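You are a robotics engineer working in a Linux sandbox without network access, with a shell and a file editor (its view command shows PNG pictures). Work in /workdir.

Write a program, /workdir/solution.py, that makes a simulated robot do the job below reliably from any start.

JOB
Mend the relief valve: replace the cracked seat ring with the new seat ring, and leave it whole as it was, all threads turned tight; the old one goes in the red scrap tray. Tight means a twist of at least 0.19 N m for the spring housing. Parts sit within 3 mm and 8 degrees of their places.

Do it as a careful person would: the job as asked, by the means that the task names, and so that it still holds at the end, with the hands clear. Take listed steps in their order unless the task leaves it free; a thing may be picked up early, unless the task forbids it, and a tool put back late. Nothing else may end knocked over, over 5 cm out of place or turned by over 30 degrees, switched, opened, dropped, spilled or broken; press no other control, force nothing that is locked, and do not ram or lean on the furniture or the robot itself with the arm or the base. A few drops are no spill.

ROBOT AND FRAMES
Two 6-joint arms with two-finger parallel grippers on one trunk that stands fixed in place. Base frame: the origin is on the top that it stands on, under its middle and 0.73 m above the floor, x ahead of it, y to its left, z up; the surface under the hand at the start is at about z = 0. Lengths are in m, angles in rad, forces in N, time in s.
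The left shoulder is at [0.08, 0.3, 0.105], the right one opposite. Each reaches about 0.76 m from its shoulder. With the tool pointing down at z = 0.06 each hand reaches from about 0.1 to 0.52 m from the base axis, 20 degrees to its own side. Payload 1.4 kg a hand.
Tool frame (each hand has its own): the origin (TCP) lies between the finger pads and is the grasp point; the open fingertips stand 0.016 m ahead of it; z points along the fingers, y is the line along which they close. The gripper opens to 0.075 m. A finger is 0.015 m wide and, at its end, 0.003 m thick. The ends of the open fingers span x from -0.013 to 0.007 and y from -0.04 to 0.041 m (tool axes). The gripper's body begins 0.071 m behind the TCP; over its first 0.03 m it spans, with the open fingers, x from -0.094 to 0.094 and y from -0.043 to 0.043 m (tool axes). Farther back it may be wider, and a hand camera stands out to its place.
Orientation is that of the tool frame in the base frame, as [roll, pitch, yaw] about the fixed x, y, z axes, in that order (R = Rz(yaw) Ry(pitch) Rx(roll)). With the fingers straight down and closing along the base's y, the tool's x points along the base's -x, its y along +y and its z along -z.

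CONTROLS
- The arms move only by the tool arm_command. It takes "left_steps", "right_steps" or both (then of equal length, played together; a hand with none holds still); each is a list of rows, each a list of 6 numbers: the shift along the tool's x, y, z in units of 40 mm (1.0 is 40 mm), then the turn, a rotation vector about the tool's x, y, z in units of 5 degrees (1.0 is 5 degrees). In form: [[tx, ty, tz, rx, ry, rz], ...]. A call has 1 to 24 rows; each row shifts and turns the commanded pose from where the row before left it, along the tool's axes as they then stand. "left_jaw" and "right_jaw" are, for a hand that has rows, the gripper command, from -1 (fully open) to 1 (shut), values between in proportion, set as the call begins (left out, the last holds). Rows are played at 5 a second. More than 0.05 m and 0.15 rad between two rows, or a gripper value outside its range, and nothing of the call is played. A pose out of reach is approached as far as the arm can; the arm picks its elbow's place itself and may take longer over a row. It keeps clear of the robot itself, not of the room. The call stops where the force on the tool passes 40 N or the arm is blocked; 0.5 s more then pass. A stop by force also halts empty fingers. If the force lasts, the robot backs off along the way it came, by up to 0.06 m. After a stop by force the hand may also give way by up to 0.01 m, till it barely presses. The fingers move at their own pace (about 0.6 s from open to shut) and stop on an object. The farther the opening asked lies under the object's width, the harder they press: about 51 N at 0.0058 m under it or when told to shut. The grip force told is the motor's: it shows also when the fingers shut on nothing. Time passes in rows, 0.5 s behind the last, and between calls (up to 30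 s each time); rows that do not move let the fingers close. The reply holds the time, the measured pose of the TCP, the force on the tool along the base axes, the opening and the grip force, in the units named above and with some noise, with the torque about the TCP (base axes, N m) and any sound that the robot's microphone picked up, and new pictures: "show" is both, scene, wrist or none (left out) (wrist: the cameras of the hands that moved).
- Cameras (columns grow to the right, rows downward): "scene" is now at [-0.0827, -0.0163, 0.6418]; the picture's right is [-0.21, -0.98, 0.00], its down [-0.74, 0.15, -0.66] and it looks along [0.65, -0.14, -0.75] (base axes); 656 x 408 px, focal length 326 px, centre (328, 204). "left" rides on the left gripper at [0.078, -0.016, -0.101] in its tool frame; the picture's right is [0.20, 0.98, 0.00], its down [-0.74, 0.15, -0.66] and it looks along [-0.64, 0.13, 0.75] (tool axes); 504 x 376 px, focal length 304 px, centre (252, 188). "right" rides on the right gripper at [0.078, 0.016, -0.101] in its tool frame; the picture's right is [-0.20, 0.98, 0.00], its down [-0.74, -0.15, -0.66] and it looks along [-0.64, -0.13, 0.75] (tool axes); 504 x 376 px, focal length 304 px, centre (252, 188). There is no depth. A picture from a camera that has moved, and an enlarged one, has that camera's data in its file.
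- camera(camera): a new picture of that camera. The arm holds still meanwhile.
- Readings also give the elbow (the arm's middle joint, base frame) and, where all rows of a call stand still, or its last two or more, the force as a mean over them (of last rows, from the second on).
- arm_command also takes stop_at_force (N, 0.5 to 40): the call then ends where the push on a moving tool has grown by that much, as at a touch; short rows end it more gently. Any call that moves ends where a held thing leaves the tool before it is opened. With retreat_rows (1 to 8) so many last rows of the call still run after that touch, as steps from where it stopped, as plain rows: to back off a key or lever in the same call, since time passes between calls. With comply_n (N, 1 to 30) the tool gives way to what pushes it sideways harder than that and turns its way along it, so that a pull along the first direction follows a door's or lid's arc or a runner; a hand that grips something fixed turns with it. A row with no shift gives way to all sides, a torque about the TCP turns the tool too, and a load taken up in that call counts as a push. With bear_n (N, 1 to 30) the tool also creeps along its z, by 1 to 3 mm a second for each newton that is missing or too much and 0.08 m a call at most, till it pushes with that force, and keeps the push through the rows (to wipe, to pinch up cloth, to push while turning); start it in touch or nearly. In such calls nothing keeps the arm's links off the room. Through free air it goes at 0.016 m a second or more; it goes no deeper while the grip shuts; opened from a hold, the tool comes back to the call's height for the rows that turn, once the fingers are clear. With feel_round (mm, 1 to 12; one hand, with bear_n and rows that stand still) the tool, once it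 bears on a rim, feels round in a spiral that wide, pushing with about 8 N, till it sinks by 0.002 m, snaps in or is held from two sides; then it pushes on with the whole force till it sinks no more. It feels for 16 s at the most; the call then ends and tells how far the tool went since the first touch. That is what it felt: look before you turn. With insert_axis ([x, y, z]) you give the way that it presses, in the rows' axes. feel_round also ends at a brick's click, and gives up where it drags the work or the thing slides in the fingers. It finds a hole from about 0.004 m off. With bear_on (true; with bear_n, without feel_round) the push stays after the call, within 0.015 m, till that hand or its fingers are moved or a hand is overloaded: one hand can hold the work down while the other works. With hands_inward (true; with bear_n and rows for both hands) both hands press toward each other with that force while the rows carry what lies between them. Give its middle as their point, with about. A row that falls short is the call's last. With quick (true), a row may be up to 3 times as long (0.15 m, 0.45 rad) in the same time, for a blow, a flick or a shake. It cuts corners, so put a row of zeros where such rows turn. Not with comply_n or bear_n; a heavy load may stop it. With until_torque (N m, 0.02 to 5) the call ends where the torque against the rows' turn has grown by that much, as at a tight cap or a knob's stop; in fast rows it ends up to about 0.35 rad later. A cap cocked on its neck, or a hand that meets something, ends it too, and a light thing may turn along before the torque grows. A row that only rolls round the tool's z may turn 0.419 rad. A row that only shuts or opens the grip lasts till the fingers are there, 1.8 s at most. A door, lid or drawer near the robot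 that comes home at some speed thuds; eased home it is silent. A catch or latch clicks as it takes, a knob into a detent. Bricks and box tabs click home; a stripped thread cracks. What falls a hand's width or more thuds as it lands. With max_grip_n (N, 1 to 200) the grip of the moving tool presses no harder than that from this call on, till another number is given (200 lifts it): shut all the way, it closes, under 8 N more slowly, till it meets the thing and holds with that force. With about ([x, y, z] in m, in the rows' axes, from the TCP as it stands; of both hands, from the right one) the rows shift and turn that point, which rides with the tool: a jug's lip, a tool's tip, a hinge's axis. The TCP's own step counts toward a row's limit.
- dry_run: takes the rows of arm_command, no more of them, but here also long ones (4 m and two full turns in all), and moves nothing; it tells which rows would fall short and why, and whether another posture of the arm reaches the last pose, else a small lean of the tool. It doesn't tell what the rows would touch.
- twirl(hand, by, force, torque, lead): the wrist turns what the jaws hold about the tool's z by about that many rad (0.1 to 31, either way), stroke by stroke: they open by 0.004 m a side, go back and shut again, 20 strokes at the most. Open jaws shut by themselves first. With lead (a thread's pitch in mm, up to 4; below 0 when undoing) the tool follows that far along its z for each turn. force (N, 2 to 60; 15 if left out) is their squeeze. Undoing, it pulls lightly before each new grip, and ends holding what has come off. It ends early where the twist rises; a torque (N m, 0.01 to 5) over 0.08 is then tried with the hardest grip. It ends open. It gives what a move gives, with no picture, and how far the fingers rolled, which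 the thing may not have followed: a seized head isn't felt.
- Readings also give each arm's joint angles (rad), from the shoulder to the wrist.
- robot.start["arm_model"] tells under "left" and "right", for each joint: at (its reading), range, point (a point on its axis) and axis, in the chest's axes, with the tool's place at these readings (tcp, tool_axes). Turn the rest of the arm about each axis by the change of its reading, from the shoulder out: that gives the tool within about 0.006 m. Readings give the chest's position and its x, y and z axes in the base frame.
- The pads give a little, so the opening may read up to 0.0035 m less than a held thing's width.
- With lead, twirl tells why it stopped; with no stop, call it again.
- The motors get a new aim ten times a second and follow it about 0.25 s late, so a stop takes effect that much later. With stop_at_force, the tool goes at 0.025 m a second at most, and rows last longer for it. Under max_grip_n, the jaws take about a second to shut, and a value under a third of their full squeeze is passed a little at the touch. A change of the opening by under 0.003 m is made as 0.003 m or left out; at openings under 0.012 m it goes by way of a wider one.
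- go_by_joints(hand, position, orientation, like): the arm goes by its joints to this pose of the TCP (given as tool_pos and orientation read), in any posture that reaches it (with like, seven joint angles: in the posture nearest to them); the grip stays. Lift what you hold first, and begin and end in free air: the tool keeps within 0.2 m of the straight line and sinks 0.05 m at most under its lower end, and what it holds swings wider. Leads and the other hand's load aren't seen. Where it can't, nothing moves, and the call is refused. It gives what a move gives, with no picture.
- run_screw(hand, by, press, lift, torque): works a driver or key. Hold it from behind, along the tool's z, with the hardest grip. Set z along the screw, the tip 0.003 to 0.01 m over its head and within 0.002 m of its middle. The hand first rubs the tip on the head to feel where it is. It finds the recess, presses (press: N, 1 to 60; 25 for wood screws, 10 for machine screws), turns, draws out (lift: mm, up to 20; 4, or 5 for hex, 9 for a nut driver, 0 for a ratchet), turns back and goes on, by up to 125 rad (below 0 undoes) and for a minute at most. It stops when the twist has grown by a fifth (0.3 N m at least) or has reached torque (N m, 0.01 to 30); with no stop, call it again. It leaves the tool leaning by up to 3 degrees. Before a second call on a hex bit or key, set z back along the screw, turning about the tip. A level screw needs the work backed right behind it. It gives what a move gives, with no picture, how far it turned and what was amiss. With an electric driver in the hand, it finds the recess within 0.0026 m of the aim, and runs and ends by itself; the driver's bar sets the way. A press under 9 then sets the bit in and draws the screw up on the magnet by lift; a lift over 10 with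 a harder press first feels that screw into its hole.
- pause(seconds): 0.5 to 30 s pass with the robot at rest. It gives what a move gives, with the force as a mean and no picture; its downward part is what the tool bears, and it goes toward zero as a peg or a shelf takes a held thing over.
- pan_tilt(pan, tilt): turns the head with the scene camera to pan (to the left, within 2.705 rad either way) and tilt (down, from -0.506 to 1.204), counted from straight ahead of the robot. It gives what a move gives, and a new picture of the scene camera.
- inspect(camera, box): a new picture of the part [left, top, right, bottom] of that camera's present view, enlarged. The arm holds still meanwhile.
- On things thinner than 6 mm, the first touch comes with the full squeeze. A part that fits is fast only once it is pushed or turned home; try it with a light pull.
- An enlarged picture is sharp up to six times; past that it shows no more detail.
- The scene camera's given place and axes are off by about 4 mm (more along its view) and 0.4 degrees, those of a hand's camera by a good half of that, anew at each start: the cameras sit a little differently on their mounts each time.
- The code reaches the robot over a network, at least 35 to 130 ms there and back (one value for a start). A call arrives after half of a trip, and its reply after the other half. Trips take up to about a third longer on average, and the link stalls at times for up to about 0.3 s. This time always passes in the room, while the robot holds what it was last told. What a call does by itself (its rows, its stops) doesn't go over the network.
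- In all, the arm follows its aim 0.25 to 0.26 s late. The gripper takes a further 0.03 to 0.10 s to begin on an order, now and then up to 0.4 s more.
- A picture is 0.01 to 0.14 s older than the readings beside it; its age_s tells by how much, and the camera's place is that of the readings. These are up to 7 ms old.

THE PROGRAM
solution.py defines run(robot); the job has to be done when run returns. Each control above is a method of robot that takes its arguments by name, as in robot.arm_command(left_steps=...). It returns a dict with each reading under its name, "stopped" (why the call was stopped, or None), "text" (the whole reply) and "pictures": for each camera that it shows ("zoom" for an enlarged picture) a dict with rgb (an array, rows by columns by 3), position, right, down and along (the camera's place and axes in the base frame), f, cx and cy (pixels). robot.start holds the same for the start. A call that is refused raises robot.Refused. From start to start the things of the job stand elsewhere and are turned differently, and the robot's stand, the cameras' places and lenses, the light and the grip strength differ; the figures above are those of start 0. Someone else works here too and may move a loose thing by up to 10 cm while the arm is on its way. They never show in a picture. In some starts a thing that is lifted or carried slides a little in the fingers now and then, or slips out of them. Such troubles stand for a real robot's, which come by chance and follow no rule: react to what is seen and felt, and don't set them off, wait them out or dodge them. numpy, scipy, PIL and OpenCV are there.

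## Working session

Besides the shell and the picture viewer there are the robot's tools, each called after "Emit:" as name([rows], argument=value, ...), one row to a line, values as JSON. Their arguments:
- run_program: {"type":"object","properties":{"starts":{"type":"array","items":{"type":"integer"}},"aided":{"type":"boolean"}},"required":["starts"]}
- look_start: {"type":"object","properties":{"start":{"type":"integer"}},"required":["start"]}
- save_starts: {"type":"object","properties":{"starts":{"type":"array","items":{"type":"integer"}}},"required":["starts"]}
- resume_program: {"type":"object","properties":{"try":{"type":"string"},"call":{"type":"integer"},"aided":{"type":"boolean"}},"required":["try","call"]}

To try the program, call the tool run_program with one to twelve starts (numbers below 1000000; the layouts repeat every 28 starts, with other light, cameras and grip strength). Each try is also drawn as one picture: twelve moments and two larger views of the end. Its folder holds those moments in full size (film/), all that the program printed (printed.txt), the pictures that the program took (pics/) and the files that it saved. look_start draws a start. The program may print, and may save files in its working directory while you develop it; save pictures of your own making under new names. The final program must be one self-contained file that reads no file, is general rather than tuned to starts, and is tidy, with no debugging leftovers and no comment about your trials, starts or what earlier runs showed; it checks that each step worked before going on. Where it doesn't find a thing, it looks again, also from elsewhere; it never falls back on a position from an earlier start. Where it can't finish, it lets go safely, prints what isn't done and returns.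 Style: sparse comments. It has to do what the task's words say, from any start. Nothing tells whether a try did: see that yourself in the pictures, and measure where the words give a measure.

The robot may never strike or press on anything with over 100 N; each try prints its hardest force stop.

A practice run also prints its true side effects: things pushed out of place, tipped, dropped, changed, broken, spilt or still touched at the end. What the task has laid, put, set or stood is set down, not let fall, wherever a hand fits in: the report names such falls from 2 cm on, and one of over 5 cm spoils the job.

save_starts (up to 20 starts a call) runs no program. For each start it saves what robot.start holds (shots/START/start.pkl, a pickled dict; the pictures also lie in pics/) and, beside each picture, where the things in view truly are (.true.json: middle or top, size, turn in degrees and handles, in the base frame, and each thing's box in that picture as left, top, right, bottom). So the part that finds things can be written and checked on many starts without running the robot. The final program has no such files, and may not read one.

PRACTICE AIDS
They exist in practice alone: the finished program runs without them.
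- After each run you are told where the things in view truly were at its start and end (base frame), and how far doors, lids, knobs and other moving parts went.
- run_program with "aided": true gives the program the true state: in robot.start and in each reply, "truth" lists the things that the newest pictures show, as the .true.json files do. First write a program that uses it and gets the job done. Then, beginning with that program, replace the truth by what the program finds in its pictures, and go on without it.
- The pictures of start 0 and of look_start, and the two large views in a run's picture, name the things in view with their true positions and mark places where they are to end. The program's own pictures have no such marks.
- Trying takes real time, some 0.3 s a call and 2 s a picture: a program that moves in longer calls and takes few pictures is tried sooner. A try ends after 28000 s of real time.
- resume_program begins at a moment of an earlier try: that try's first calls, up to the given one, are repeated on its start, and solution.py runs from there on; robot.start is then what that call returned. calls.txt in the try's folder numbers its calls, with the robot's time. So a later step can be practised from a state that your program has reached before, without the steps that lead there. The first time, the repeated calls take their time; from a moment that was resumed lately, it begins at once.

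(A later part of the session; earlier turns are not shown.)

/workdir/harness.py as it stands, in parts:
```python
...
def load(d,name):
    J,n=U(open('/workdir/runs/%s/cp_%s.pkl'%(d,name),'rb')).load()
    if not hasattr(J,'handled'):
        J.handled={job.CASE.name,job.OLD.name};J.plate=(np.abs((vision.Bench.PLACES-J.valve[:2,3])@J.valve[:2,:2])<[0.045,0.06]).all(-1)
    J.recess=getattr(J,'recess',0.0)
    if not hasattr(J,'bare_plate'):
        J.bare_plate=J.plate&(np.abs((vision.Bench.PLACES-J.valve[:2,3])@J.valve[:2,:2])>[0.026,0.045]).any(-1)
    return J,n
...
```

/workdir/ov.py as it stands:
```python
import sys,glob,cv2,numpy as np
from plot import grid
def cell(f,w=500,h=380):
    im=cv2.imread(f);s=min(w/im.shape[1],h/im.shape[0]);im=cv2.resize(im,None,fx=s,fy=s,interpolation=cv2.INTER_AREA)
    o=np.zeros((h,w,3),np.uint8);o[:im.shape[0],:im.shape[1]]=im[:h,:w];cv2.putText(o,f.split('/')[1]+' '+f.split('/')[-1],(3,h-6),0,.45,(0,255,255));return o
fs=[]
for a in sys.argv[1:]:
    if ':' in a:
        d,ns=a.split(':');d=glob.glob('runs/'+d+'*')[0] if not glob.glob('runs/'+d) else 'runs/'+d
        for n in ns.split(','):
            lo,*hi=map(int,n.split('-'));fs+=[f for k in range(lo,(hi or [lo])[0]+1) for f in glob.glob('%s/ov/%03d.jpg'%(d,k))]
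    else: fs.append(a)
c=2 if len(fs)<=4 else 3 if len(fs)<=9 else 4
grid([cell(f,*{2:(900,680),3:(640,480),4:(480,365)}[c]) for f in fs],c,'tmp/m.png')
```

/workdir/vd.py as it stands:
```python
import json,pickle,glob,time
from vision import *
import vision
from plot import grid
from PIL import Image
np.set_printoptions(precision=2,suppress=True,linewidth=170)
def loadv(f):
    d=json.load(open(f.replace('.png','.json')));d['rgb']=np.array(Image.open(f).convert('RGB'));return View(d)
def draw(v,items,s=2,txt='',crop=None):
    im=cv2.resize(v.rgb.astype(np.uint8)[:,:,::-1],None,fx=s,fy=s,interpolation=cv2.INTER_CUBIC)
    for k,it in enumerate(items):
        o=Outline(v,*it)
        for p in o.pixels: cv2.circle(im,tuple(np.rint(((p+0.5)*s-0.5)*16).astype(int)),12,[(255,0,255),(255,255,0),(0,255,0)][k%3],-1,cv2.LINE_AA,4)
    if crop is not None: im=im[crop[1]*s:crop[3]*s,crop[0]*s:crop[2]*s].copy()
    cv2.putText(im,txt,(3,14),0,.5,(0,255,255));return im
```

```bash
cd /workdir && cat motion.py; cat harness.py
```

```text
from collections import namedtuple
from contextlib import suppress
from itertools import islice, product

import cv2
import numpy as np
from numpy.linalg import inv, norm
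from scipy.ndimage import distance_transform_edt, gaussian_filter
from scipy.spatial import ConvexHull
from scipy.spatial.transform import Rotation

UP = np.array([0.0, 0.0, 1.0])


class Trouble(Exception):
    pass


def rot(v):
    return cv2.Rodrigues(np.asarray(v, float))[0]


def toward(bearing):
    return np.array([np.cos(bearing), np.sin(bearing)])


def frame(p, R=np.eye(3)):
    T = np.eye(4)
    T[:3, :3], T[:3, 3] = R, p
    return T


def apply(T, points):
    return np.asarray(points) @ T[:3, :3].T + T[:3, 3]


def twist(A, B):
    return np.r_[B[:3, 3] - A[:3, 3], Rotation.from_matrix(B[:3, :3] @ A[:3, :3].T).as_rotvec()]


def nudged(T, step):
    step = np.r_[step, np.zeros(6 - len(step))]
    return frame(T[:3, 3] + step[:3], rot(step[3:]) @ T[:3, :3])


def raised(T, by):
    return nudged(T, by * UP)


def turned(T, angle, about):
    about = np.r_[about[:2], 0]
    return frame(about, rot(angle * UP)) @ frame(-about) @ T


def tool(point, heading, lean, at=(0, 0, 0)):
    """Tool pose that leans toward the heading and has its own point `at` on the given point."""
    return frame(point, rot([0, 0, heading]) @ rot([0, -lean, 0]) @ np.diag([-1.0, 1.0, -1.0])) @ frame(-np.array(at))


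class Arm:
    """Kinematics with a model of the readings' errors, and moves that allow for sag and friction."""
    JOINTS = [0, 1, 3, 4, 5, 6]
    STIFFNESS = np.array([80.0, 80.0, 80.0, 10.0, 10.0, 10.0])
    ROW_UNITS, RESOLUTION = np.repeat([0.04, np.radians(5)], 3), np.repeat([1e-4, np.radians(0.01)], 3)
    DRAG, REACH_DRAG = np.array([4.3, 2.0, 9.5, 9.0, 7.3, 5.7]) * 1e-3, np.eye(6)[1] * 0.027

    def __init__(self, robot, name):
        self.robot, self.name = robot, name
        model, chest = robot.start["arm_model"][name], np.array(robot.start["chest position"])
        self.zero, self.limits, self.points, self.axes = (
            np.array(model[k])[self.JOINTS] for k in ("at", "range", "point", "axis"))
        self.points = self.points + chest
        self.axes /= norm(self.axes, axis=1)[:, None]
        self.home = frame(model["tcp"] + chest, Rotation.from_matrix(np.transpose(model["tool_axes"])).as_matrix())
        self.base = self.points[0, :2]
        self.offsets, self.shift, self.load = np.zeros(6), np.zeros(3), 0.0
        self.read(robot.start)
        self.aim, self.adrift = self.chain(self.q)[0], False

    def read(self, reply):
        self.reply = reply
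        R = Rotation.from_euler("xyz", reply[self.name + "_orientation"]).as_matrix()
        self.q = np.array(reply[self.name + "_joint angles"])[self.JOINTS]
        self.agree(frame(reply[self.name + "_tool_pos"], R))
        self.opening = reply[self.name + "_opening"]

    def agree(self, told):
        """Sharpens the joint angles with a reading of the tool's pose."""
        T, J = self.chain(self.q)
        weighted = J.T * np.repeat([100.0, 6.0], 3)
        self.q = self.q + np.linalg.solve(weighted @ J + np.eye(6), weighted @ twist(T, told))

    def chain(self, q):
        R, t, axes, points = np.eye(3), np.zeros(3), [], []
        for axis, point, angle in zip(self.axes, self.points, q - self.zero):
            axes.append(R @ axis)
            points.append(R @ point + t)
            R = R @ rot(axis * angle)
            t = points[-1] - R @ point
        T = frame(t, R) @ self.home
        return T, np.vstack([np.cross(axes, T[:3, 3] - points).T, np.transpose(axes)])

    def forward(self, q):
        T, J = self.chain(q + self.offsets)
        return frame(self.shift) @ T, J

    @property
    def pose(self):
        return self.forward(self.q)[0]

    def solve(self, T, q=None):
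        """Joint angles for a pose, and their distance from the nearest joint limit."""
        if q is None:
            q = self.zero + np.eye(6)[0] * self.axes[0, 2] * self.bearing(T[:3, 3])
        for _ in range(25):
            now, J = self.forward(q)
            miss = twist(now, T)
            if np.abs(miss).max() < 1e-5:
                return q, min((q - self.limits[:, 0]).min(), (self.limits[:, 1] - q).min())
            step = np.linalg.solve(J.T @ J + 1e-6 * np.eye(6), J.T @ miss)
            q = q + step * min(1.0, 0.5 / np.abs(step).max())
        return q, -1.0

    def bearing(self, p):
        return np.arctan2(p[1] - self.base[1], p[0] - self.base[0])

    def reachable(self, T):
        """The pose, leant outward as far as the arm needs to get there."""
        bearing = self.bearing(T[:3, 3])
        for lean in np.arange(8) * 0.08:
            leant = nudged(T, [0, 0, 0, lean * np.sin(bearing), -lean * np.cos(bearing), 0])
            if self.solve(leant)[1] > 0.04:
                break
        return leant

    def play(self, rows, jaw=None, **options):
        if jaw is not None:
            options[self.name + "_jaw"] = float(np.clip(1 - jaw / 0.0375, -1, 1))
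        for first in range(0, len(rows), 24):
            self.read(self.robot.arm_command(**{self.name + "_steps": rows[first:first + 24]}, **options))
            if self.reply["stopped"] or "out of reach" in self.reply["text"]:
                self.aim, self.adrift = self.chain(self.q)[0], True
                return False
        return True

    def set_aim(self):
        """Gives the motors a known aim again; a stop or a short row leaves it where the arm happened to be."""
        aim, self.adrift = self.chain(self.q + self.lead(self.q, 0))[0], False
        angles = Rotation.from_matrix(aim[:3, :3]).as_euler("xyz")
        with suppress(self.robot.Refused):
            self.read(self.robot.go_by_joints(hand=self.name, position=aim[:3, 3].tolist(), orientation=angles.tolist(),
                                              like=list(self.reply[self.name + "_joint angles"])))
            self.aim = aim

    def send(self, aims, **options):
        """Sets the motors' aim to one posture after another, in whole steps of the robot's resolution."""
        rows = []
        for T in (self.chain(aim)[0] for aim in aims):
            step = twist(self.aim, T)
            for left in range(int(max(norm(step[:3]) / 0.048, norm(step[3:]) / 0.148)) + 1, 0, -1):
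                step = (twist(self.aim, T).reshape(2, 3) @ self.aim[:3, :3]).ravel() / left
                step = np.rint(step / self.RESOLUTION) * self.RESOLUTION
                self.aim = self.aim @ frame(step[:3], rot(step[3:]))
                rows.append((step / self.ROW_UNITS).round(6).tolist())
        return self.play(rows, **options)

    def lead(self, q, way):
        """How far the motors' aim has to lie past a posture to move each joint its way, or (0) to rest."""
        lever = self.chain(q)[1][2]
        return self.load * lever / self.STIFFNESS + way * (self.DRAG + np.abs(lever[1]) * self.REACH_DRAG)

    def follow(self, path, **options):
        q, way, aims = self.q, np.zeros(6), []
        for posture in path:
            moving = np.abs(posture - q) > 7e-4
            way, q = np.where(moving, np.sign(posture - q), way), np.where(moving, posture, q)
            aims.append(q + self.lead(q, way))
        return self.send(aims, **options)

    def rest(self):
        self.follow([self.q])

    def route(self, goals, step, turn):
        """Postures through the goals; the way curves round the arm's base."""
        path, T = [self.q], self.pose
        for goal in goals:
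            swing = self.bearing(goal[:3, 3]) - self.bearing(T[:3, 3])
            way, whole = twist(T, turned(goal, -swing, self.base)), twist(T, goal)
            n = int(max(norm(whole[:3]) / step, norm(whole[3:]) / turn)) + 1
            for s in np.arange(1, n + 1) / n:
                q, margin = self.solve(turned(nudged(T, way * s), swing * s, self.base), path[-1])
                if margin < -0.15:
                    raise Trouble(f"the {self.name} arm cannot reach where it has to go")
                path.append(np.clip(q, self.limits[:, 0] + 0.015, self.limits[:, 1] - 0.015))
            T = goal
        return path[1:]

    def move(self, *goals, step=0.025, turn=0.1, **options):
        return self.follow(self.route(goals, step, turn), **options)

    def settle(self, goal, within=0.001):
        for _ in range(4):
            miss = twist(self.pose, goal)
            if norm(miss[:3]) < within and norm(miss[3:]) < 10 * within:
                break
            self.move(goal)

    def point_slopes(self, at):
        T, J = self.forward(self.q)
        return J[:3] + np.cross(J[3:].T, T[:3, :3] @ at).T

    def inch(self, at, target, within=0.0004):
        """Brings a point of the tool to a target with shoulder and wrist alone; friction holds the other joints."""
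        joints, push, rest = [1, 3, 4], np.zeros(6), self.q
        for _ in range(14):
            slopes, turn = self.point_slopes(at)[:, joints], np.zeros(6)
            miss = target - apply(self.pose, at)
            need = np.linalg.solve(slopes, miss)
            turn[joints] = need * (np.abs(need) * norm(slopes, axis=0) > within * np.array([3, 1, 1]))
            if norm(miss[:2]) < within and abs(miss[2]) < 3 * within or not turn.any():
                break
            before, way = self.q, np.sign(turn)
            rest = np.where(np.isin(range(6), joints), before, rest)
            if not self.send([rest + 0.8 * turn + self.lead(before, way) + push]):
                break
            push[joints] = np.clip(push + 0.4 * (0.8 * turn - (self.q - before)), -0.04, 0.04)[joints]

    def sink(self, at, depth):
        """Lowers a point of the tool with the shoulder alone."""
        step = -np.eye(6)[1] * depth / self.point_slopes(at)[2, 1]
        rows = int(abs(depth) / 0.004) + 1
        self.follow([self.q + step * (i + 1) / rows for i in range(rows)])

    def stir(self, at, depth):
        """Leads a point of the tool round a spiral with the wrist, while the shoulder presses it down."""
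        slopes, shares = self.point_slopes(at), np.linspace(0, 1, 24)
        spiral = 0.003 * np.minimum(0.3 + shares, 1) * toward(6 * np.pi * shares)
        path = np.tile(self.q - np.eye(6)[1] * min(depth, 0.009) / slopes[2, 1], (len(shares), 1))
        path[:, 3:5] += np.linalg.solve(slopes[:2, 3:5], spiral).T
        self.follow(path)

    def jaws(self, opening, force=200):
        self.play([[0.0] * 6] * (6 if opening == 0 else 2), jaw=opening, max_grip_n=force)
import sys,pickle,os,time,json,traceback,builtins
import numpy as np,cv2
import motion,vision,job
from vd import draw
np.set_printoptions(precision=2,suppress=True,linewidth=170)
class Proxy:
    def __init__(s,robot,start=None):
        s._r=robot;s.n=0;s.start=start or robot.start;s.Refused=robot.Refused;s.t=0;s.truth={}
    def __getattr__(s,k):
        f=getattr(s._r,k)
        def g(**kw):
            r=f(**kw);s.n+=1;s.t=r.get('time',s.t);s.last=r
            for t in r.get('truth',[]) or []: s.truth[t['name']]=t
            if r.get('stopped'): log('  STOP',k,r['stopped'])
            for l in r['text'].split('\n'):
                if 'sound' in l.lower() or 'heard' in l.lower(): log('  SOUND',l[:200])
                elif k in ('arm_command','go_by_joints') and not l.startswith(('left_','right_','chest','head','time','left joints','right joints','stopped in')) and l.strip(): log('  NOTE',l[:200])
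            return r
        return g
R=None;LOG=None;MOT=[]
def log(*a):
    LOG.write('[%d %.0f] '%(R.n,R.t)+' '.join(str(x) for x in a)+'\n');LOG.flush()
def instrument():
    fit0=vision.fit;cnt=[0]
    def fit(view,shape,pose,spread,blockers=()):
        out=fit0(view,shape,pose,spread,blockers)
        who=sys._getframe(1).f_code.co_name
        if who=='<genexpr>':
            who=sys._getframe(3).f_code.co_name
            if out[1]<0.6: return out
        if who=='sight': who=sys._getframe(2).f_code.co_name+'.s'
        d=motion.twist(pose,out[0])*1e3;cnt[0]+=1
        log('  fit%03d'%cnt[0],who,'sup %.2f'%out[1],d.round(1))
        try: cv2.imwrite('ov/%03d.jpg'%cnt[0],draw(view,[(shape,out[0],blockers)],2,'%d %s %.2f'%(cnt[0],who,out[1])))
        except Exception as e: log('draw',e)
        pickle.dump(([(view.pose,view.f,view.centre)],pose,spread,out[0],R.n),open('ov/%03d.pkl'%cnt[0],'wb'))
        return out
    vision.fit=job.fit=fit
    play0=motion.Arm.play
    def play(s,rows,jaw=None,**o):
        q0=s.q.copy()
        ok=play0(s,rows,jaw,**o)
        r=s.reply;h=s.name;f=sys._getframe(1);kind=f.f_code.co_name
        if kind=='send': f=sys._getframe(2);kind=f.f_code.co_name
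        qa=s.q.copy()
        for _ in range(4):
            T,Jm=s.chain(qa);qa=qa+np.linalg.solve(Jm,motion.twist(T,s.aim))
        MOT.append(dict(h=h,n=R.n,q0=q0,aims=[qa],q=s.q.copy(),free=(None if kind=='jaws' else kind=='follow'),op=s.opening,grip=r[h+'_grip_force'],F=r[h+'_ft_force'],M=r[h+'_moment'],pose=s.pose,want=f.f_locals.get('q',s.q) if kind=='follow' else s.q))
        return ok
    motion.Arm.play=play
    job.print=log;vision.print=log
def droppers(plan):
    """plan: list of [step, part name, rise]; lets the part fall once when the hand has risen that far"""
    play0=motion.Arm.play;low={}
    def play(s,rows,jaw=None,**o):
        d=next((d for d in plan if s.part and d[0]==STEP[0] and d[1]==s.part.name),None)
        if not s.part: low.pop(s.name,None)
        if d is None or jaw is not None: return play0(s,rows,jaw,**o)
        z0=low.setdefault(s.name,s.pose[2,3]);T=s.pose
        for i,r in enumerate(rows):
            T=T@motion.frame(np.array(r[:3])*0.04,motion.rot(np.radians(5)*np.array(r[3:])))
            if (d[2](np.linalg.norm(T[:2,3]-JJ[0].valve[:2,3]),T[2,3]-z0) if callable(d[2]) else T[2,3]-z0>d[2]):
                if not play0(s,rows[:i+1],None,**o): return False
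                plan.remove(d);log('DROP',d[:2],'at',s.carried[:3,3]*1e3)
                play0(s,[[0.]*6]*(3 if len(d)<4 else 1),s.opening+0.005);play0(s,[[0.]*6]*3,0)
                s.reply['stopped']='the held thing left the tool';s.aim=s.chain(s.q)[0];s.adrift=True
                return False
        return play0(s,rows,jaw,**o)
    motion.Arm.play=play
STEP=[''];JJ=[]
def snap(J,name): J.turn_head(*J.gaze);cv2.imwrite(name+'.jpg',J.scene(vision.around(J.valve,0.16,0,0.08)).rgb[:,:,::-1].astype(np.uint8))
def seed(robot): return np.random.default_rng(int(np.asarray(robot.start['pictures']['scene']['rgb'],np.int64).sum()))
class OldPart(tuple):
    def __new__(c,*a): return tuple.__new__(c,a)
    name=property(lambda s:s[0])
class U(pickle.Unpickler):
    def find_class(s,m,n): return OldPart if n=='Part' else super().find_class(m,n)
def load(d,name):
    J,n=U(open('/workdir/runs/%s/cp_%s.pkl'%(d,name),'rb')).load()
    if not hasattr(J,'handled'):
        J.handled={job.CASE.name,job.OLD.name};J.plate=(np.abs((vision.Bench.PLACES-J.valve[:2,3])@J.valve[:2,:2])<[0.045,0.06]).all(-1)
    J.recess=getattr(J,'recess',0.0)
    if not hasattr(J,'bare_plate'):
        J.bare_plate=J.plate&(np.abs((vision.Bench.PLACES-J.valve[:2,3])@J.valve[:2,:2])>[0.026,0.045]).any(-1)
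    return J,n
def save(J,name):
    for o in (J,*J.hands): o.robot=None
    pickle.dump((J,R.n),open('cp_%s.pkl'%name,'wb'))
    for o in (J,*J.hands): o.robot=R
def main(robot,resume=None,until=None,extra=None,resync=False,drops=None,tolerate=()):
    global R,LOG
    os.makedirs('ov',exist_ok=True);LOG=open('log.txt','w');R=Proxy(robot);instrument()
    if drops: droppers(drops)
    steps=[f.__name__ for f,_ in job.STEPS]
    if resume:
        d,name=resume;J,R.n=load(d,name)
        P={p.name:p for p in (job.CASE,job.POPPET,job.OLD,job.NEW)};J.fitted=[P[p.name] for p in J.fitted]
        for h in J.hands: h.part=h.part and P[h.part.name];h.adrift=getattr(h,'adrift',False)
        for o in (J,*J.hands): o.robot=R
        steps=steps[steps.index(name)+1:] if name in steps else []
        if resync:
            for h in J.hands: h.read(robot.start);h.aim=h.chain(h.q)[0] if h.name in resync else h.aim
    else: J=job.Repair(R)
    JJ.append(J)
    try:
        for st in steps:
            if until=='': break
            log('==',st);STEP[0]=st
            try: getattr(J,st)()
            except motion.Trouble as err:
                if st not in tolerate: raise
                log('TOLERATED',err);print(st,err);snap(J,st)
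                if J.main.part: J.release(J.main,0)
                J.stand_by(J.main)
            save(J,st)
            if st==until: break
        if extra: extra(J,R,log)
    except Exception as err:
        log(traceback.format_exc());print(traceback.format_exc().strip().split('\n')[-1])
        if isinstance(err,(motion.Trouble,robot.Refused)) and STEP[0]!='prepare':
            save(J,'failed');log('== give_up');J.give_up()
            snap(J,'end')
    for h in J.hands: log(h.name,'offsets',h.offsets*1e3,'shift',h.shift*1e3)
    log('end');pickle.dump(MOT,open('mot.pkl','wb'))
```

```bash
cd /workdir && cat vision.py
```

```text
from motion import *

# How the colour changes where an edge is crossed inward
ANY, MAT, BRASS, RED, WHITE, DARK = range(6)
CUES = np.array([[0, 0, 0], [-1, 1, 0], [0.3, 0.3, -0.7], [0.8, -0.8, 0], [0.5, -0.5, 0.6], [-0.2] * 3], np.float32)


class View:
    def __init__(self, picture):
        axes = np.column_stack([picture[k] for k in ("right", "down", "along")])
        self.pose = frame(picture["position"], Rotation.from_matrix(axes).as_matrix())
        self.f, self.centre = picture["f"], np.array([picture["cx"], picture["cy"]]) - 0.5
        self.rgb = np.asarray(picture["rgb"], np.float32)
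        self.size = np.array(self.rgb.shape[1::-1])

    @property
    def eye(self):
        return self.pose[:3, 3]

    def project(self, points):
        local = (points - self.eye) @ self.pose[:3, :3]
        return self.centre + self.f * local[..., :2] / np.maximum(local[..., 2:], 1e-3)

    def shows(self, pixels, margin=2):
        return ((pixels >= margin) & (pixels <= self.size - 1 - margin)).all(-1)


def hidden(points, eye, solids):
    """Which points a stack of coaxial cylinders (radius, low, high) hides from the eye."""
    out = np.zeros(len(points), bool)
    ray = eye - points
    for radius, low, high in solids:
        ends = (np.array([low + 2e-4, high - 2e-4]) - points[:, 2:]) / (ray[:, 2:] + 1e-9)
        first, last = np.clip(ends.min(1), 0, 1), np.clip(ends.max(1), 0, 1)
        nearest = np.clip(-(points[:, :2] * ray[:, :2]).sum(1) / (ray[:, :2] ** 2).sum(1), first, last)
        gap = np.linalg.norm(points[:, :2] + nearest[:, None] * ray[:, :2], axis=1)
        out |= (last > first) & (gap < radius - 2e-4)
    return out


class Shape:
    """A turned part as seen: its edges as points, tangents, inward directions and colour cues."""

    def __init__(self, solids=(), walls=(), rims=(), lines=None):
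        self.solids, self.walls, self.rims, self.lines = list(solids), list(walls), list(rims), lines

    def topped(self, other, z):
        return Shape(self.solids + [(r, a + z, b + z) for r, a, b in other.solids],
                     self.walls + [(r, a + z, b + z, cue) for r, a, b, cue in other.walls],
                     self.rims + [(r, a + z, *rest) for r, a, *rest in other.rims], self.lines)

    def either_way(self, height):
        """The shape as seen from the end that is nearer to the eye."""
        def lines(eye):
            flip, lift = (np.ones(3), 0) if eye[2] > height / 2 else (np.array([1, 1, -1]), height * UP)
            points, tangents, inward, cues = self.edges(eye * flip + lift)
            yield points * flip + lift, tangents * flip, inward * flip, cues
        return Shape(self.solids, lines=lines)

    def edges(self, eye):
        parts = list(self.lines(eye)) if self.lines else []
        facing, distance = np.arctan2(eye[1], eye[0]), np.hypot(*eye[:2])
        for radius, low, high, cue in self.walls:
            for side in (-1, 1):
                angle = facing + side * np.arccos(min(radius / distance, 1.0))
                out = np.array([np.cos(angle), np.sin(angle), 0])
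                heights = np.linspace(low, high, int((high - low) / 0.0015) + 3)[1:-1, None]
                parts.append((radius * out + heights * UP, UP, -out, cue))
        for radius, z, inward, span, cue in self.rims:
            angles = facing + np.radians(np.linspace(*span, int(radius * (span[1] - span[0]) / 0.09) + 2))
            out = np.column_stack([np.cos(angles), np.sin(angles), 0 * angles])
            parts.append((radius * out + z * UP, np.cross(UP, out), inward[0] * out + inward[1] * UP, cue))
        points, tangents, inward = (np.vstack([np.broadcast_to(p[k], p[0].shape) for p in parts]) for k in range(3))
        cues = np.concatenate([np.full(len(p[0]), p[3]) for p in parts])
        seen = ~hidden(points, eye, self.solids)
        return points[seen], tangents[seen], inward[seen], cues[seen]


def plate_outline(eye):
    bevel = 0.002
    half = PLATE_HALF - bevel
    for axis in (0, 1):
        for side in (-1, 1):
            out, along = side * np.eye(3)[axis], np.eye(3)[1 - axis]
            near = eye @ out > half[axis] + bevel
            core = half[axis] * out + (0.006 + (-1 if near else 1) * half[2]) * UP
            normal = np.cross(along, eye - core)
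            normal *= np.sign(normal @ (out - UP if near else out + UP)) / np.linalg.norm(normal)
            spots = np.linspace(-1, 1, 40)[:, None] * (half[1 - axis] - 0.003)
            yield core + bevel * normal + spots * along, along, normal, MAT


PLATE_HALF = np.array([0.045, 0.06, 0.006])
NEAR, ALL, FAR = (-75, 75), (-178, 178), (95, 265)
IN, OUT, ABOVE, BELOW = (-1, 0), (1, 0), (0, 1), (0, -1)


class Outline:
    """The edges of a shape at a pose, as one view should show them."""

    def __init__(self, view, shape, pose, blockers=()):
        inverse = np.linalg.inv(pose)
        points, tangents, inward, cues = shape.edges(apply(inverse, view.eye))
        points, tangents, inward = apply(pose, points), tangents @ pose[:3, :3].T, inward @ pose[:3, :3].T
        pixels = view.project(points)
        keep = view.shows(pixels)
        for blocker in blockers:
            keep &= ~blocker(points, view.eye)
        points, tangents, inward, self.cues, self.pixels = (a[keep] for a in (points, tangents, inward, cues, pixels))
        slopes = np.stack([view.project(points + 1e-5 * e) - self.pixels for e in np.eye(3)], -1) / 1e-5
        along = np.einsum("nij,nj->ni", slopes, tangents)
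        self.along = along / (np.linalg.norm(along, axis=1, keepdims=True) + 1e-9)
        across = self.along[:, ::-1] * [1, -1]
        self.across = across * np.where(np.einsum("ni,nij,nj->n", across, slopes, inward) < 0, -1, 1)[:, None]
        lever = points - pose[:3, 3]
        self.shift, self.slide = (np.hstack([g, np.cross(lever, g)]) for g in (
            np.einsum("ni,nij->nj", d, slopes) for d in (self.across, self.along)))
        self.view = view

    def response(self, cell, reach, width):
        """Edge strength on a small grid round each point; the first axis runs across the edge."""
        rgb = cv2.GaussianBlur(self.view.rgb, (0, 0), max(0.6 * cell, 0.7))
        a, b = np.arange(-reach - 1, reach + 2) * cell, np.arange(-width, width + 1) * cell
        at = (self.pixels[:, None, None] + a[:, None, None] * self.across[:, None, None]
              + b[:, None] * self.along[:, None, None]).astype(np.float32)
        flat = at.reshape(len(at), -1, 2)
        patch = cv2.remap(rgb, flat, None, cv2.INTER_LINEAR, borderMode=cv2.BORDER_REPLICATE).reshape(*at.shape[:3], 3)
        step = (patch[:, 2:] - patch[:, :-2]) * (110 / self.view.rgb.mean())
        signed = np.maximum(np.einsum("nabc,nc->nab", step, CUES[self.cues]), 0)
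        return np.where((self.cues == ANY)[:, None, None], 0.4 * np.linalg.norm(step, axis=-1), signed)


def search(view, shape, pose, spread, blockers=()):
    """Rough pose, from random trials within the spread (a matrix of twists, one a column)."""
    rng = np.random.default_rng(0)
    for scale in (1.0, 0.35):
        outline = Outline(view, shape, pose, blockers)
        if len(outline.cues) < 12:
            break
        shift, slide = outline.shift @ spread * scale, outline.slide @ spread * scale
        cell = max(np.median(np.sqrt((shift ** 2 + slide ** 2).sum(1))) * 2.4 / 22, 0.8)
        strength = outline.response(cell, 22, 22)
        strength = strength / (strength + 12) * np.where(outline.cues == ANY, 0.4, 1.0)[:, None, None]
        index = np.arange(len(shift))[:, None]
        trials = rng.normal(size=(spread.shape[1], 4000))
        for blur, jitter in ((1.6, 0.25), (1.2, 0.15), (0.8, 0.08), (0.5, 0.04), (0.5, 0)):
            field = gaussian_filter(strength, (0, blur, 0))
            a, b = (np.clip(np.rint(g @ trials / cell).astype(int) + 22, 0, 44) for g in (shift, slide))
            score = field[index, a, b].mean(0) - 0.003 * (trials ** 2).sum(0)
            best = trials[:, np.argsort(-score)[:40]]
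            trials = np.hstack([best, np.repeat(best, 40, 1) + jitter * rng.normal(size=(len(best), 1600))])
        pose = nudged(pose, spread @ best[:, 0] * scale)
    return pose


def refine(view, shape, pose, prior, spread, blockers=()):
    """Pose fitted to the nearest edges, and the share of the outline that lies on one."""
    unspread = np.linalg.pinv(spread)
    for widths in ((2.5, 1.8), (1.5, 1.0), (1.0, 0.8, 0.8)):
        outline = Outline(view, shape, pose, blockers)
        if len(outline.cues) < 12:
            return pose, 0.0, None
        strength, shift = outline.response(1.0, 8, 1).mean(2), outline.shift @ spread
        before, peak, after = strength[:, :-2], strength[:, 1:-1], strength[:, 2:]
        vertex = 0.5 * (after - before) / np.maximum(2 * peak - before - after, 1e-6)
        spots = np.arange(-7, 8) + np.clip(vertex, -0.5, 0.5)
        worth = (peak > before) * (peak >= after) * peak ** 2 / (peak ** 2 + 25)
        strayed = unspread @ twist(prior, pose)
        step = np.zeros(spread.shape[1])
        for width in widths:
            for _ in range(3):
                pull = worth * np.exp(-0.5 * ((spots - (shift @ step)[:, None]) / width) ** 2)
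                weight = pull.sum(1) / (pull.sum(1) + 0.15)
                goal = (pull * spots).sum(1) / (pull.sum(1) + 1e-9)
                pulled = shift.T * weight / 2.0 ** 2
                step = np.linalg.solve(pulled @ shift + np.eye(len(step)), pulled @ goal - strayed)
        pose = nudged(pose, spread @ step)
    return pose, float((pull.sum(1) > 0.2).mean()), (outline.shift.T * weight / 2.0 ** 2) @ outline.shift


def loose(shift, tilt=0.0, turn=0.0):
    sizes = np.r_[np.broadcast_to(shift, 3), tilt, tilt, turn]
    return np.diag(sizes)[:, sizes > 0]


def fit(view, shape, pose, spread, blockers=()):
    return refine(view, shape, search(view, shape, pose, spread, blockers), pose, spread, blockers)


def ring_shape(cue):
    return Shape(solids=[(0.0124, 0, 0.0115)], walls=[(0.01255, 0.001, 0.011, cue)],
                 rims=[(0.01255, 0.0007, ABOVE, NEAR, cue), (0.0123, 0.012, IN, FAR, ANY),
                       (0.0072, 0.012, OUT, NEAR, ANY), (0.0066, 0.0117, OUT, FAR, ANY)])


BODY = Shape(solids=[(0.0212, 0.012, 0.049)], walls=[(0.0213, 0.040, 0.049, BRASS)], lines=plate_outline)
BOSS = BODY.topped(Shape(solids=[(0.016, 0.05, 0.062)], walls=[(0.01696, 0.052, 0.060, ANY)],
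                         rims=[(0.02144, 0.04927, ABOVE, NEAR, ANY), (0.01665, 0.05, ABOVE, NEAR, ANY),
                               (0.01613, 0.062, IN, ALL, ANY)]), 0)
HOUSING = Shape(solids=[(0.0211, 0, 0.012), (0.0202, 0.012, 0.067), (0.022, 0.067, 0.087)],
                walls=[(0.02125, 0.001, 0.011, BRASS), (0.02033, 0.018, 0.029, BRASS), (0.02075, 0.032, 0.051, RED),
                       (0.02033, 0.054, 0.061, BRASS), (0.0223, 0.069, 0.086, BRASS)],
                rims=[(0.0207, 0.0306, ABOVE, NEAR, RED), (0.0207, 0.0524, BELOW, NEAR, RED),
                      (0.020, 0.0913, IN, (115, 245), BRASS)])
TOPPLED = HOUSING.topped(Shape(rims=[(0.0213, 0.0003, ABOVE, NEAR, BRASS), (0.0213, 0.0003, IN, FAR, BRASS),
                                     (0.0200, 0.0913, BELOW, NEAR, BRASS)]), 0)
STACK = Shape(solids=[(0.0139, 0, 0.0064), (0.0128, 0.007, 0.0124), (0.011, 0.013, 0.048), (0.0128, 0.048, 0.054),
                      (0.0066, 0.054, 0.0625)],
              walls=[(0.014, 0.0005, 0.006, ANY), (0.0129, 0.0075, 0.012, BRASS), (0.0129, 0.048, 0.054, DARK),
                     (0.00675, 0.054, 0.0625, DARK)],
              rims=[(0.014, -0.0002, ABOVE, NEAR, ANY), (0.014, 0.0064, BELOW, NEAR, ANY),
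                    (0.0129, 0.00704, ABOVE, NEAR, BRASS), (0.0129, 0.0124, BELOW, NEAR, ANY)])
NEW_RING, OLD_RING = ring_shape(WHITE), ring_shape(ANY)
PLATE, SHOULDER, SEAT, SEAT_TOP, THREAD_START, LABEL = 0.012, 0.05, 0.062, 0.074, 0.056, 0.0415
CLOSED = BODY.topped(HOUSING, SHOULDER)

FINGER_EDGES = np.array([[[5, 0, 15.7], [-4.8, 0, 15.2]], [[-5.5, 0, 14.8], [-13.5, 0, 6.5]],
                         [[5.6, 3, 15.5], [5.55, 5.5, 1.8]], [[5.55, 5.5, 1.8], [3.8, 8.5, -7.1]]]) / 1000


def finger_shape(opening):
    def lines(_):
        for side in (-1, 1):
            for k, (a, b) in enumerate((FINGER_EDGES + [0, opening / 2, 0]) * [1, side, 1]):
                yield np.linspace(a, b, 14)[1:-1], b - a, np.array([0, side if k < 2 else -side, 0]), DARK
    return Shape(lines=lines)


FINGER_HULL = np.array([[5, 0, 16], [-5, 0, 15.5], [5.6, 3, 16], [-5, 3, 15.5], [14, 3, -62], [14, 25, -62],
                        [-55, 0, -40], [-55, 0, -62], [-30, 25, -62]]) / 1000
PALM = np.array([[x, y, z] for x in (-0.05, 0.018) for y in (-0.08, 0.08) for z in (-0.09, -0.071)])


def convex_blocker(corners):
    planes = ConvexHull(corners).equations

    def blocks(points, eye):
        height, slope = points @ planes[:, :3].T + planes[:, 3], (eye - points) @ planes[:, :3].T + 1e-12
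        cross = -height / slope
        return np.where(slope < 0, cross, 0).max(1) < np.where(slope > 0, cross, 1).min(1)
    return blocks


def shape_blocker(shape, pose):
    return lambda points, eye: hidden(apply(inv(pose), points), apply(inv(pose), eye), shape.solids)


def around(pose, radius, low, high):
    return apply(pose, [[*radius * toward(angle), z] for angle in np.arange(8) * np.pi / 4 for z in (low, high)])


def label(view, pose):
    """The print on the housing's label by degrees round its axis, as far as it shows. It repeats after half a turn."""
    middle, out = apply(pose, LABEL * UP), np.array([rot(np.radians(bearing) * UP)[:, 0] for bearing in range(360)])
    points = middle + 0.0207 * out + np.linspace(-0.007, 0.007, 15)[:, None, None] * UP
    ink = cv2.remap(view.rgb[..., 1], view.project(points).astype(np.float32), None, cv2.INTER_LINEAR)
    facing = out @ (view.eye - middle) > 0.5 * norm((view.eye - middle)[:2])
    return ((ink - ink[:, facing].mean()) * facing).reshape(15, 2, 180).sum(1)


def take(robot, camera, lens, points=None):
    """A picture, enlarged round the given points."""
    if points is None:
        return View(robot.camera(camera=camera)["pictures"][camera])
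    pixels = lens.project(points)
    low, high = np.clip(pixels.min(0), 0, lens.size), np.clip(pixels.max(0), 0, lens.size)
    size = lens.size * max(((high - low) / lens.size).max(), 1 / 6)
    low = np.clip((low + high - size) / 2, 0, lens.size - size)
    high = low + size
    return View(robot.inspect(camera=camera, box=[int(v) for v in (*low, *high)])["pictures"]["zoom"])


class Hand(Arm):
    """An arm with its camera; each sight of the valve corrects the model of the arm."""

    def __init__(self, robot, name):
        super().__init__(robot, name)
        self.lens = View(robot.start["pictures"][name])
        self.mount = self.camera = inv(self.pose) @ self.lens.pose
        self.doubt = np.diag(np.r_[[0.03] * 6, 0.005, 0.005, 0.002] ** 2)
        self.sighted, self.part, self.held = self.q, None, None

    @property
    def carried(self):
        return self.pose @ self.held

    @property
    def lean(self):
        """The lean of the tool at which the held part is upright."""
        return np.arccos(-self.held[2, 2])

    def holds(self):
        return abs(self.opening - self.part.width) < self.part.play

    def look(self, points=None):
        self.lens.pose = self.pose @ self.camera
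        view = take(self.robot, self.name, self.lens, points)
        self.agree(view.pose @ inv(self.mount))
        view.pose = self.pose @ self.camera
        return view

    def fingers(self):
        hull = FINGER_HULL + [0, self.opening / 2, 0]
        return [convex_blocker(apply(self.pose, corners)) for corners in (hull, hull * [1, -1, 1], PALM)]

    def find_fingers(self):
        reach = self.opening / 2 + 0.015
        view = self.look(apply(self.pose, [[0.008, y, z] for y in (-reach, reach) for z in (-0.015, 0.028)]))
        seen, support, _ = fit(view, finger_shape(self.opening), self.pose, loose(0.003))
        if support > 0.6:
            self.camera = inv(seen) @ view.pose
        return support > 0.6

    def slopes(self, point):
        T, J = self.forward(self.q)
        return np.block([[J[:3] + np.cross(J[3:].T, point - T[:3, 3]).T, np.eye(3)], [J[3:], np.zeros((3, 3))]])

    def sight(self, view, shape, pose, blockers=()):
        """Corrects the arm's model, and the view with it, from a thing whose pose is known."""
        drift = 0.002 + 0.004 * min(np.abs(self.q - self.sighted).max(), 1.0)
        doubt = self.doubt + np.diag(np.r_[[drift] * 6, [0.0005] * 3] ** 2)
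        G = self.slopes(pose[:3, 3])
        spread = np.linalg.cholesky(G @ doubt @ G.T)
        seen, support, knowledge = fit(view, shape, pose, spread, [*self.fingers(), *blockers])
        if support < 0.55:
            return False
        true = pose @ inv(seen) @ self.pose
        H = self.slopes(true[:3, 3])
        for _ in range(3):
            step = doubt @ H.T @ np.linalg.solve(H @ doubt @ H.T, twist(self.pose, true))
            self.offsets, self.shift = self.offsets + step[:6], self.shift + step[6:]
        self.doubt, self.sighted = inv(inv(doubt) + G.T @ knowledge @ G), self.q
        view.pose = self.pose @ self.camera
        return True


class Bench:
    """One view of the table, sorted by colour and laid out flat."""
    CELL, CORNER = 0.002, np.array([-0.02, -0.62])
    PLACES = np.stack(np.mgrid[:360, :700], -1) * CELL + CORNER

    def __init__(self, view):
        self.view = view
        rgb = cv2.GaussianBlur(view.rgb, (0, 0), 0.8) + 6
        r, g, b = np.log(rgb).transpose(2, 0, 1)
        green = (np.abs(2 * g - r - b - 0.35) < 0.16) & (np.abs(r - b) < 0.35) & (rgb[..., 1] > 60)
        glaring = (rgb.min(-1) > 210) & (rgb.max(-1) > 255)
        mat = np.median(rgb[green], 0) if green.mean() > 0.01 else rgb.mean() * np.array([0.9, 1.1, 0.92])
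        tone = np.log(rgb / mat)
        light = tone[..., 1]
        warm, cool = tone[..., 0] - light, tone[..., 2] - light
        self.mat = (np.abs(warm) < 0.075) & (np.abs(cool) < 0.09) & (light > -0.9) & (light < 0.35)
        self.red = (warm > 0.75) & (cool > -0.35)
        self.ruddy = (warm > 0.55) & (cool > -0.45)
        self.brass = (warm > 0.1) & (cool < -0.25)
        self.pale = (warm > 0.09) & (warm < 0.35) & (cool > -0.1) & (light > -0.1) | glaring
        self.blue = cool - warm > 0.45
        self.black = (rgb.max(-1) < 0.5 * rgb.mean()) & ~self.blue
        self.brown = (warm > 0.35) & (warm < 0.8) & (cool > -0.3) & (light < -0.25)

    def flat(self, mask, z, nearer=0.0):
        to_eye = self.view.eye[:2] - self.PLACES
        places = self.PLACES + nearer * to_eye / (norm(to_eye, axis=-1, keepdims=True) + 1e-9)
        pixels = self.view.project(np.dstack([places, np.full(places.shape[:2], z)]))
        return cv2.remap(mask.astype(np.float32), pixels.astype(np.float32), None, cv2.INTER_LINEAR)

    def share(self, layer, inner, outer):
        n = int(outer / self.CELL)
        distance = np.hypot(*np.mgrid[-n:n + 1, -n:n + 1]) * self.CELL
        kernel = ((distance >= inner) & (distance <= outer)).astype(np.float32)
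        return cv2.filter2D(layer, -1, kernel / kernel.sum())

    def peaks(self, score, least, z):
        for _ in range(4):
            best = np.unravel_index(score.argmax(), score.shape)
            if score[best] < least:
                return
            yield frame([*self.PLACES[best], z])
            score = score * (norm(self.PLACES - self.PLACES[best], axis=-1) > 0.03)

    def housings(self, z):
        foot, top = (self.flat(self.brass, z + height) for height in (0.008, 0.088))
        cap = np.maximum(self.share(top, 0.008, 0.02) - self.share(top, 0.028, 0.04), 0)
        label = self.share(self.flat(self.ruddy, z + LABEL, 0.02), 0, 0.008)
        return self.peaks(self.share(foot, 0, 0.014) * cap * (0.3 + label), 0.03, z)

    def labels(self):
        red, brass = self.flat(self.ruddy, 0.035), self.flat(self.brass, 0.035)
        between = self.share(brass, 0.016, 0.034) - self.share(brass, 0.06, 0.07)
        return self.peaks(self.share(red, 0, 0.012) * np.clip(between, 0, 0.4), 0.03, 0)

    def rings(self, colour, ground, z=0.0, within=True):
        ring, ground = self.flat(colour, z + 0.009), self.flat(ground, z + 0.006)
        score = self.share(ring, 0.006, 0.013) - self.share(ring, 0.02, 0.026)
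        return self.peaks(score * self.share(ground, 0.02, 0.03) * within, 0.1, z)

    def springs(self):
        return self.peaks(self.share(self.flat(self.blue, 0.035), 0, 0.014), 0.3, 0.005)

    def tray(self):
        red = self.flat(self.red, 0.035) * self.flat(self.red, 0.002)
        evidence = red - np.maximum(self.flat(self.mat, 0.035), self.flat(self.mat, 0.002))
        grid, best = np.stack(np.mgrid[-42:43, -42:43], -1) * self.CELL, (0.25, None)
        for yaw in np.arange(18) * np.pi / 18:
            kernel = (np.abs(grid @ rot(yaw * UP)[:2, :2]) < [0.065, 0.05]).all(-1).astype(np.float32)
            score = cv2.filter2D(evidence, -1, kernel / kernel.sum())
            if score.max() > best[0]:
                best = score.max(), frame([*self.PLACES[score > score.max() - 0.005].mean(0), 0], rot(yaw * UP))
        return best[1]
```

```bash
cd /workdir && python - <<'E'
import pickle,numpy as np
np.set_printoptions(precision=1,suppress=True,linewidth=200)
M=pickle.load(open('runs/079_start4022/mot.pkl','rb'))
import harness
J,n=harness.load('079_start4022','prepare')
v=J.valve[:3,3]
print(v, J.sweep, J.middle,J.lean)
for m in M:
    if 68<=m['n']<=115:
        T=m['pose']
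        print(m['n'],m['h'][0],(T[:3,3]-v)*1e3,'z',(T[:3,2]*100),'head %.2f'%np.arctan2(-T[0,1],T[1,1]),'op %.1f'%(m['op']*1e3),m['grip'],m['F'],m['M'])
E
sed -n 70,105p runs/079_start4022/calls.txt | cut -c1-200; python ov.py 079_start4022:11-16
```

```text
[ 0.33 -0.02  0.  ] [np.float64(-0.6999180137058173), np.float64(2.1500819862941833)] 0.800081986294183 0.45
68 r [ -1.42   1.4  134.59] z [ 33.51 -28.54 -89.79] head -0.70 op 44.6 33.7 [-0.7, -1.8, -0.4] [0.09, 0.01, 0.04]
69 r [ -0.89  -1.87 133.41] z [-24.65  36.29 -89.86] head 2.14 op 44.6 32.9 [-4.7, -0.1, -0.3] [-0.02, -0.08, -0.09]
70 r [  0.02  -1.23 133.85] z [-24.52  36.19 -89.94] head 2.15 op 74.5 0.1 [-4.9, -2.7, -2.8] [0.05, -0.05, -0.06]
71 r [ -1.73   1.5  134.33] z [ 33.31 -28.04 -90.03] head -0.70 op 74.5 0.0 [-5.0, -8.7, -4.9] [0.11, -0.01, 0.06]
72 r [ -1.42   0.18 134.96] z [ 33.22 -28.76 -89.83] head -0.70 op 44.0 34.9 [-0.6, -3.6, 0.0] [0.05, -0.06, -0.02]
73 r [ -0.39  -0.38 135.33] z [ 41.44 -14.39 -89.86] head -0.32 op 44.0 35.6 [5.1, 8.5, 4.0] [-0.06, 0.05, -0.09]
74 r [ -0.57  -0.84 134.65] z [ 41.19 -14.12 -90.02] head -0.32 op 75.1 0.1 [1.5, 3.7, 2.2] [-0.03, -0.01, -0.05]
75 r [ -1.4   -2.03 133.2 ] z [ 29.88  31.12 -90.22] head 0.80 op 75.1 0.1 [2.3, 4.1, 1.9] [-0.08, 0.08, -0.09]
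76 r [ -1.28  -2.04 133.29] z [ 30.2   30.73 -90.24] head 0.80 op 75.1 0.0 [-2.1, -1.5, -4.9] [0.1, -0.1, -0.03]
77 r [ -1.31  -2.16 133.06] z [ 30.11  30.81 -90.24] head 0.80 op 75.1 0.0 [0.1, 0.3, -0.7] [0.0, -0.01, 0.0]
78 r [ -1.43  -2.02 133.07] z [ 30.    30.94 -90.24] head 0.80 op 44.6 35.0 [-0.3, 0.4, 0.4] [0.01, -0.04, -0.01]
80 r [  2.34   3.26 150.52] z [ 31.44  32.65 -89.14] head 0.80 op 44.0 31.2 [-0.8, -2.8, -4.3] [0.24, 0.0, 0.11]
82 r [  3.29   2.81 150.85] z [ 31.45  32.71 -89.11] head 0.80 op 44.0 30.8 [-2.3, -2.6, -6.5] [0.07, -0.11, -0.03]
83 r [  3.31   2.5  150.48] z [ 31.45  32.69 -89.12] head 0.80 op 43.7 31.0 [2.2, 3.0, 3.2] [-0.11, -0.02, -0.06]
84 r [  2.71   2.72 150.21] z [ 31.31  32.59 -89.21] head 0.80 op 74.8 0.0 [-0.7, 0.2, 0.5] [-0.02, 0.02, -0.02]
85 r [-10.97 -11.01 188.97] z [ 31.25  32.65 -89.2 ] head 0.80 op 74.8 0.1 [-0.9, -0.7, -3.5] [0.08, -0.06, 0.03]
86 r [-16.81 -16.97 179.12] z [ 30.11  31.03 -90.17] head 0.80 op 74.8 0.1 [1.5, -0.8, 0.4] [0.03, 0.05, 0.06]
88 r [ -1.01  -1.47 134.64] z [ 29.7   30.8  -90.38] head 0.80 op 74.8 0.0 [0.6, -0.1, 1.9] [-0.05, 0.12, -0.01]
89 r [ -1.15  -1.31 134.56] z [ 29.65  30.84 -90.39] head 0.80 op 74.8 0.0 [0.1, 0.7, 2.5] [-0.02, 0.11, 0.0]
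90 r [ -0.15   1.6  134.47] z [ 33.15 -28.04 -90.08] head -0.70 op 74.8 0.1 [0.1, 0.4, -0.4] [0.07, -0.03, 0.1]
91 r [ -1.35   0.43 134.22] z [ 32.6  -29.27 -89.89] head -0.70 op 44.6 34.0 [-0.8, -1.4, -1.3] [-0.04, 0.14, -0.06]
92 r [ 19.56  28.76 149.14] z [ 28.02  48.61 -82.77] head 1.07 op 0.0 44.1 [0.0, -0.2, 0.5] [0.04, -0.03, 0.0]
93 r [ 17.34  25.62 147.41] z [ 27.19  47.44 -83.73] head 1.06 op 74.8 0.1 [0.7, 0.5, 0.4] [0.04, -0.04, -0.03]
94 r [ -6.12  -6.76 133.08] z [ 28.64  29.06 -91.3 ] head 0.80 op 74.8 0.0 [2.9, 2.2, 1.7] [-0.04, 0.07, 0.07]
95 r [ -5.29  -7.26 132.53] z [ 28.64  29.05 -91.3 ] head 0.80 op 74.8 0.2 [-3.2, -4.4, -3.1] [0.0, -0.01, 0.04]
96 r [ -5.45  -5.3  134.87] z [ 28.86  29.54 -91.07] head 0.80 op 74.8 0.1 [0.7, -0.2, -0.9] [-0.07, -0.05, 0.06]
97 r [ -5.2   -7.21 132.01] z [ 28.47  29.26 -91.29] head 0.80 op 74.8 0.1 [0.1, -0.6, -0.5] [0.02, -0.05, -0.06]
98 r [ -5.69  -6.4  132.23] z [ 28.89  29.01 -91.23] head 0.80 op 74.8 0.0 [-2.0, -3.0, -1.5] [-0.01, 0.08, 0.03]
99 r [ -8.1   -8.95 131.7 ] z [ 27.94  27.94 -91.86] head 0.80 op 74.8 0.1 [-0.8, -1.4, -1.8] [0.14, -0.03, 0.07]
100 r [ -9.56  -8.63 131.57] z [ 27.31  28.22 -91.97] head 0.80 op 43.7 33.9 [1.4, 0.6, 0.9] [0.09, 0.15, 0.05]
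102 r [ -9.83  -8.59 131.57] z [ 27.14  28.4  -91.96] head 0.80 op 43.7 34.4 [0.8, 0.0, -0.1] [0.05, 0.11, 0.02]
103 r [-11.1   -9.58 131.14] z [ 26.76  27.87 -92.23] head 0.80 op 74.8 0.0 [1.3, 0.7, -0.2] [0.13, -0.08, 0.02]
104 r [-27.3  -27.13 170.89] z [ 24.64  25.74 -93.44] head 0.80 op 74.8 0.0 [1.0, 0.5, -1.0] [0.09, -0.06, 0.06]
105 r [-21.89 -24.95 175.89] z [ 27.76  27.38 -92.09] head 0.80 op 74.8 0.1 [-1.5, -1.3, -1.4] [-0.03, 0.12, -0.06]
108 r [ -2.51  -1.45 133.41] z [ 29.56  30.4  -90.56] head 0.80 op 74.8 0.0 [-0.3, -1.3, 1.2] [-0.05, 0.04, -0.08]
109 r [ -1.86  -1.65 131.37] z [ 29.76  30.45 -90.48] head 0.80 op 74.8 0.0 [-0.8, 1.1, 1.4] [-0.03, 0.04, -0.04]
110 r [ -1.53   1.01 135.2 ] z [ 33.07 -28.22 -90.06] head -0.69 op 74.8 0.0 [-3.2, -7.5, -4.2] [0.07, 0.01, 0.03]
111 r [ -1.56   0.49 134.9 ] z [ 33.05 -28.67 -89.92] head -0.70 op 44.3 33.9 [-1.7, -2.5, 0.0] [0.02, 0.03, -0.04]
112 r [ 19.83  29.81 146.22] z [ 30.69  47.21 -82.64] head 1.00 op 0.0 13.0 [1.2, 2.2, 0.4] [0.03, -0.06, 0.0]
113 r [ 16.12  25.66 143.59] z [ 29.34  45.65 -84.  ] head 1.00 op 75.1 0.0 [-0.3, 0.9, 0.4] [0.06, -0.03, -0.01]
114 r [ -5.47  -7.1  132.95] z [ 28.33  29.4  -91.29] head 0.81 op 75.1 0.1 [4.7, 3.2, 1.8] [-0.02, 0.09, 0.1]
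115 r [ -5.28  -6.82 132.66] z [ 28.41  29.29 -91.3 ] head 0.80 op 75.1 0.1 [-3.1, -2.8, -3.5] [0.02, 0.0, 0.08]
70 184.9 s arm_command
71 189.9 s arm_command
72 192.7 s arm_command
73 194.0 s arm_command
74 195.2 s arm_command
75 197.6 s arm_command
76 198.4 s arm_command
77 199.2 s arm_command
78 202.2 s arm_command
79 202.2 s inspect
80 203.9 s arm_command
81 204.0 s inspect
82 205.0 s arm_command
83 205.8 s arm_command
84 206.9 s arm_command
85 208.3 s arm_command
86 209.1 s arm_command
87 209.2 s inspect
88 210.3 s arm_command
89 211.3 s arm_command
90 214.4 s arm_command
91 217.2 s arm_command
92 221.7 s arm_command
93 223.1 s arm_command
94 224.5 s arm_command
95 225.3 s arm_command
96 226.1 s arm_command
97 226.9 s arm_command
98 227.7 s arm_command
99 228.4 s arm_command
100 231.4 s arm_command
101 231.5 s inspect
102 232.4 s arm_command
103 233.6 s arm_command
104 235.0 s arm_command
105 235.8 s arm_command
```

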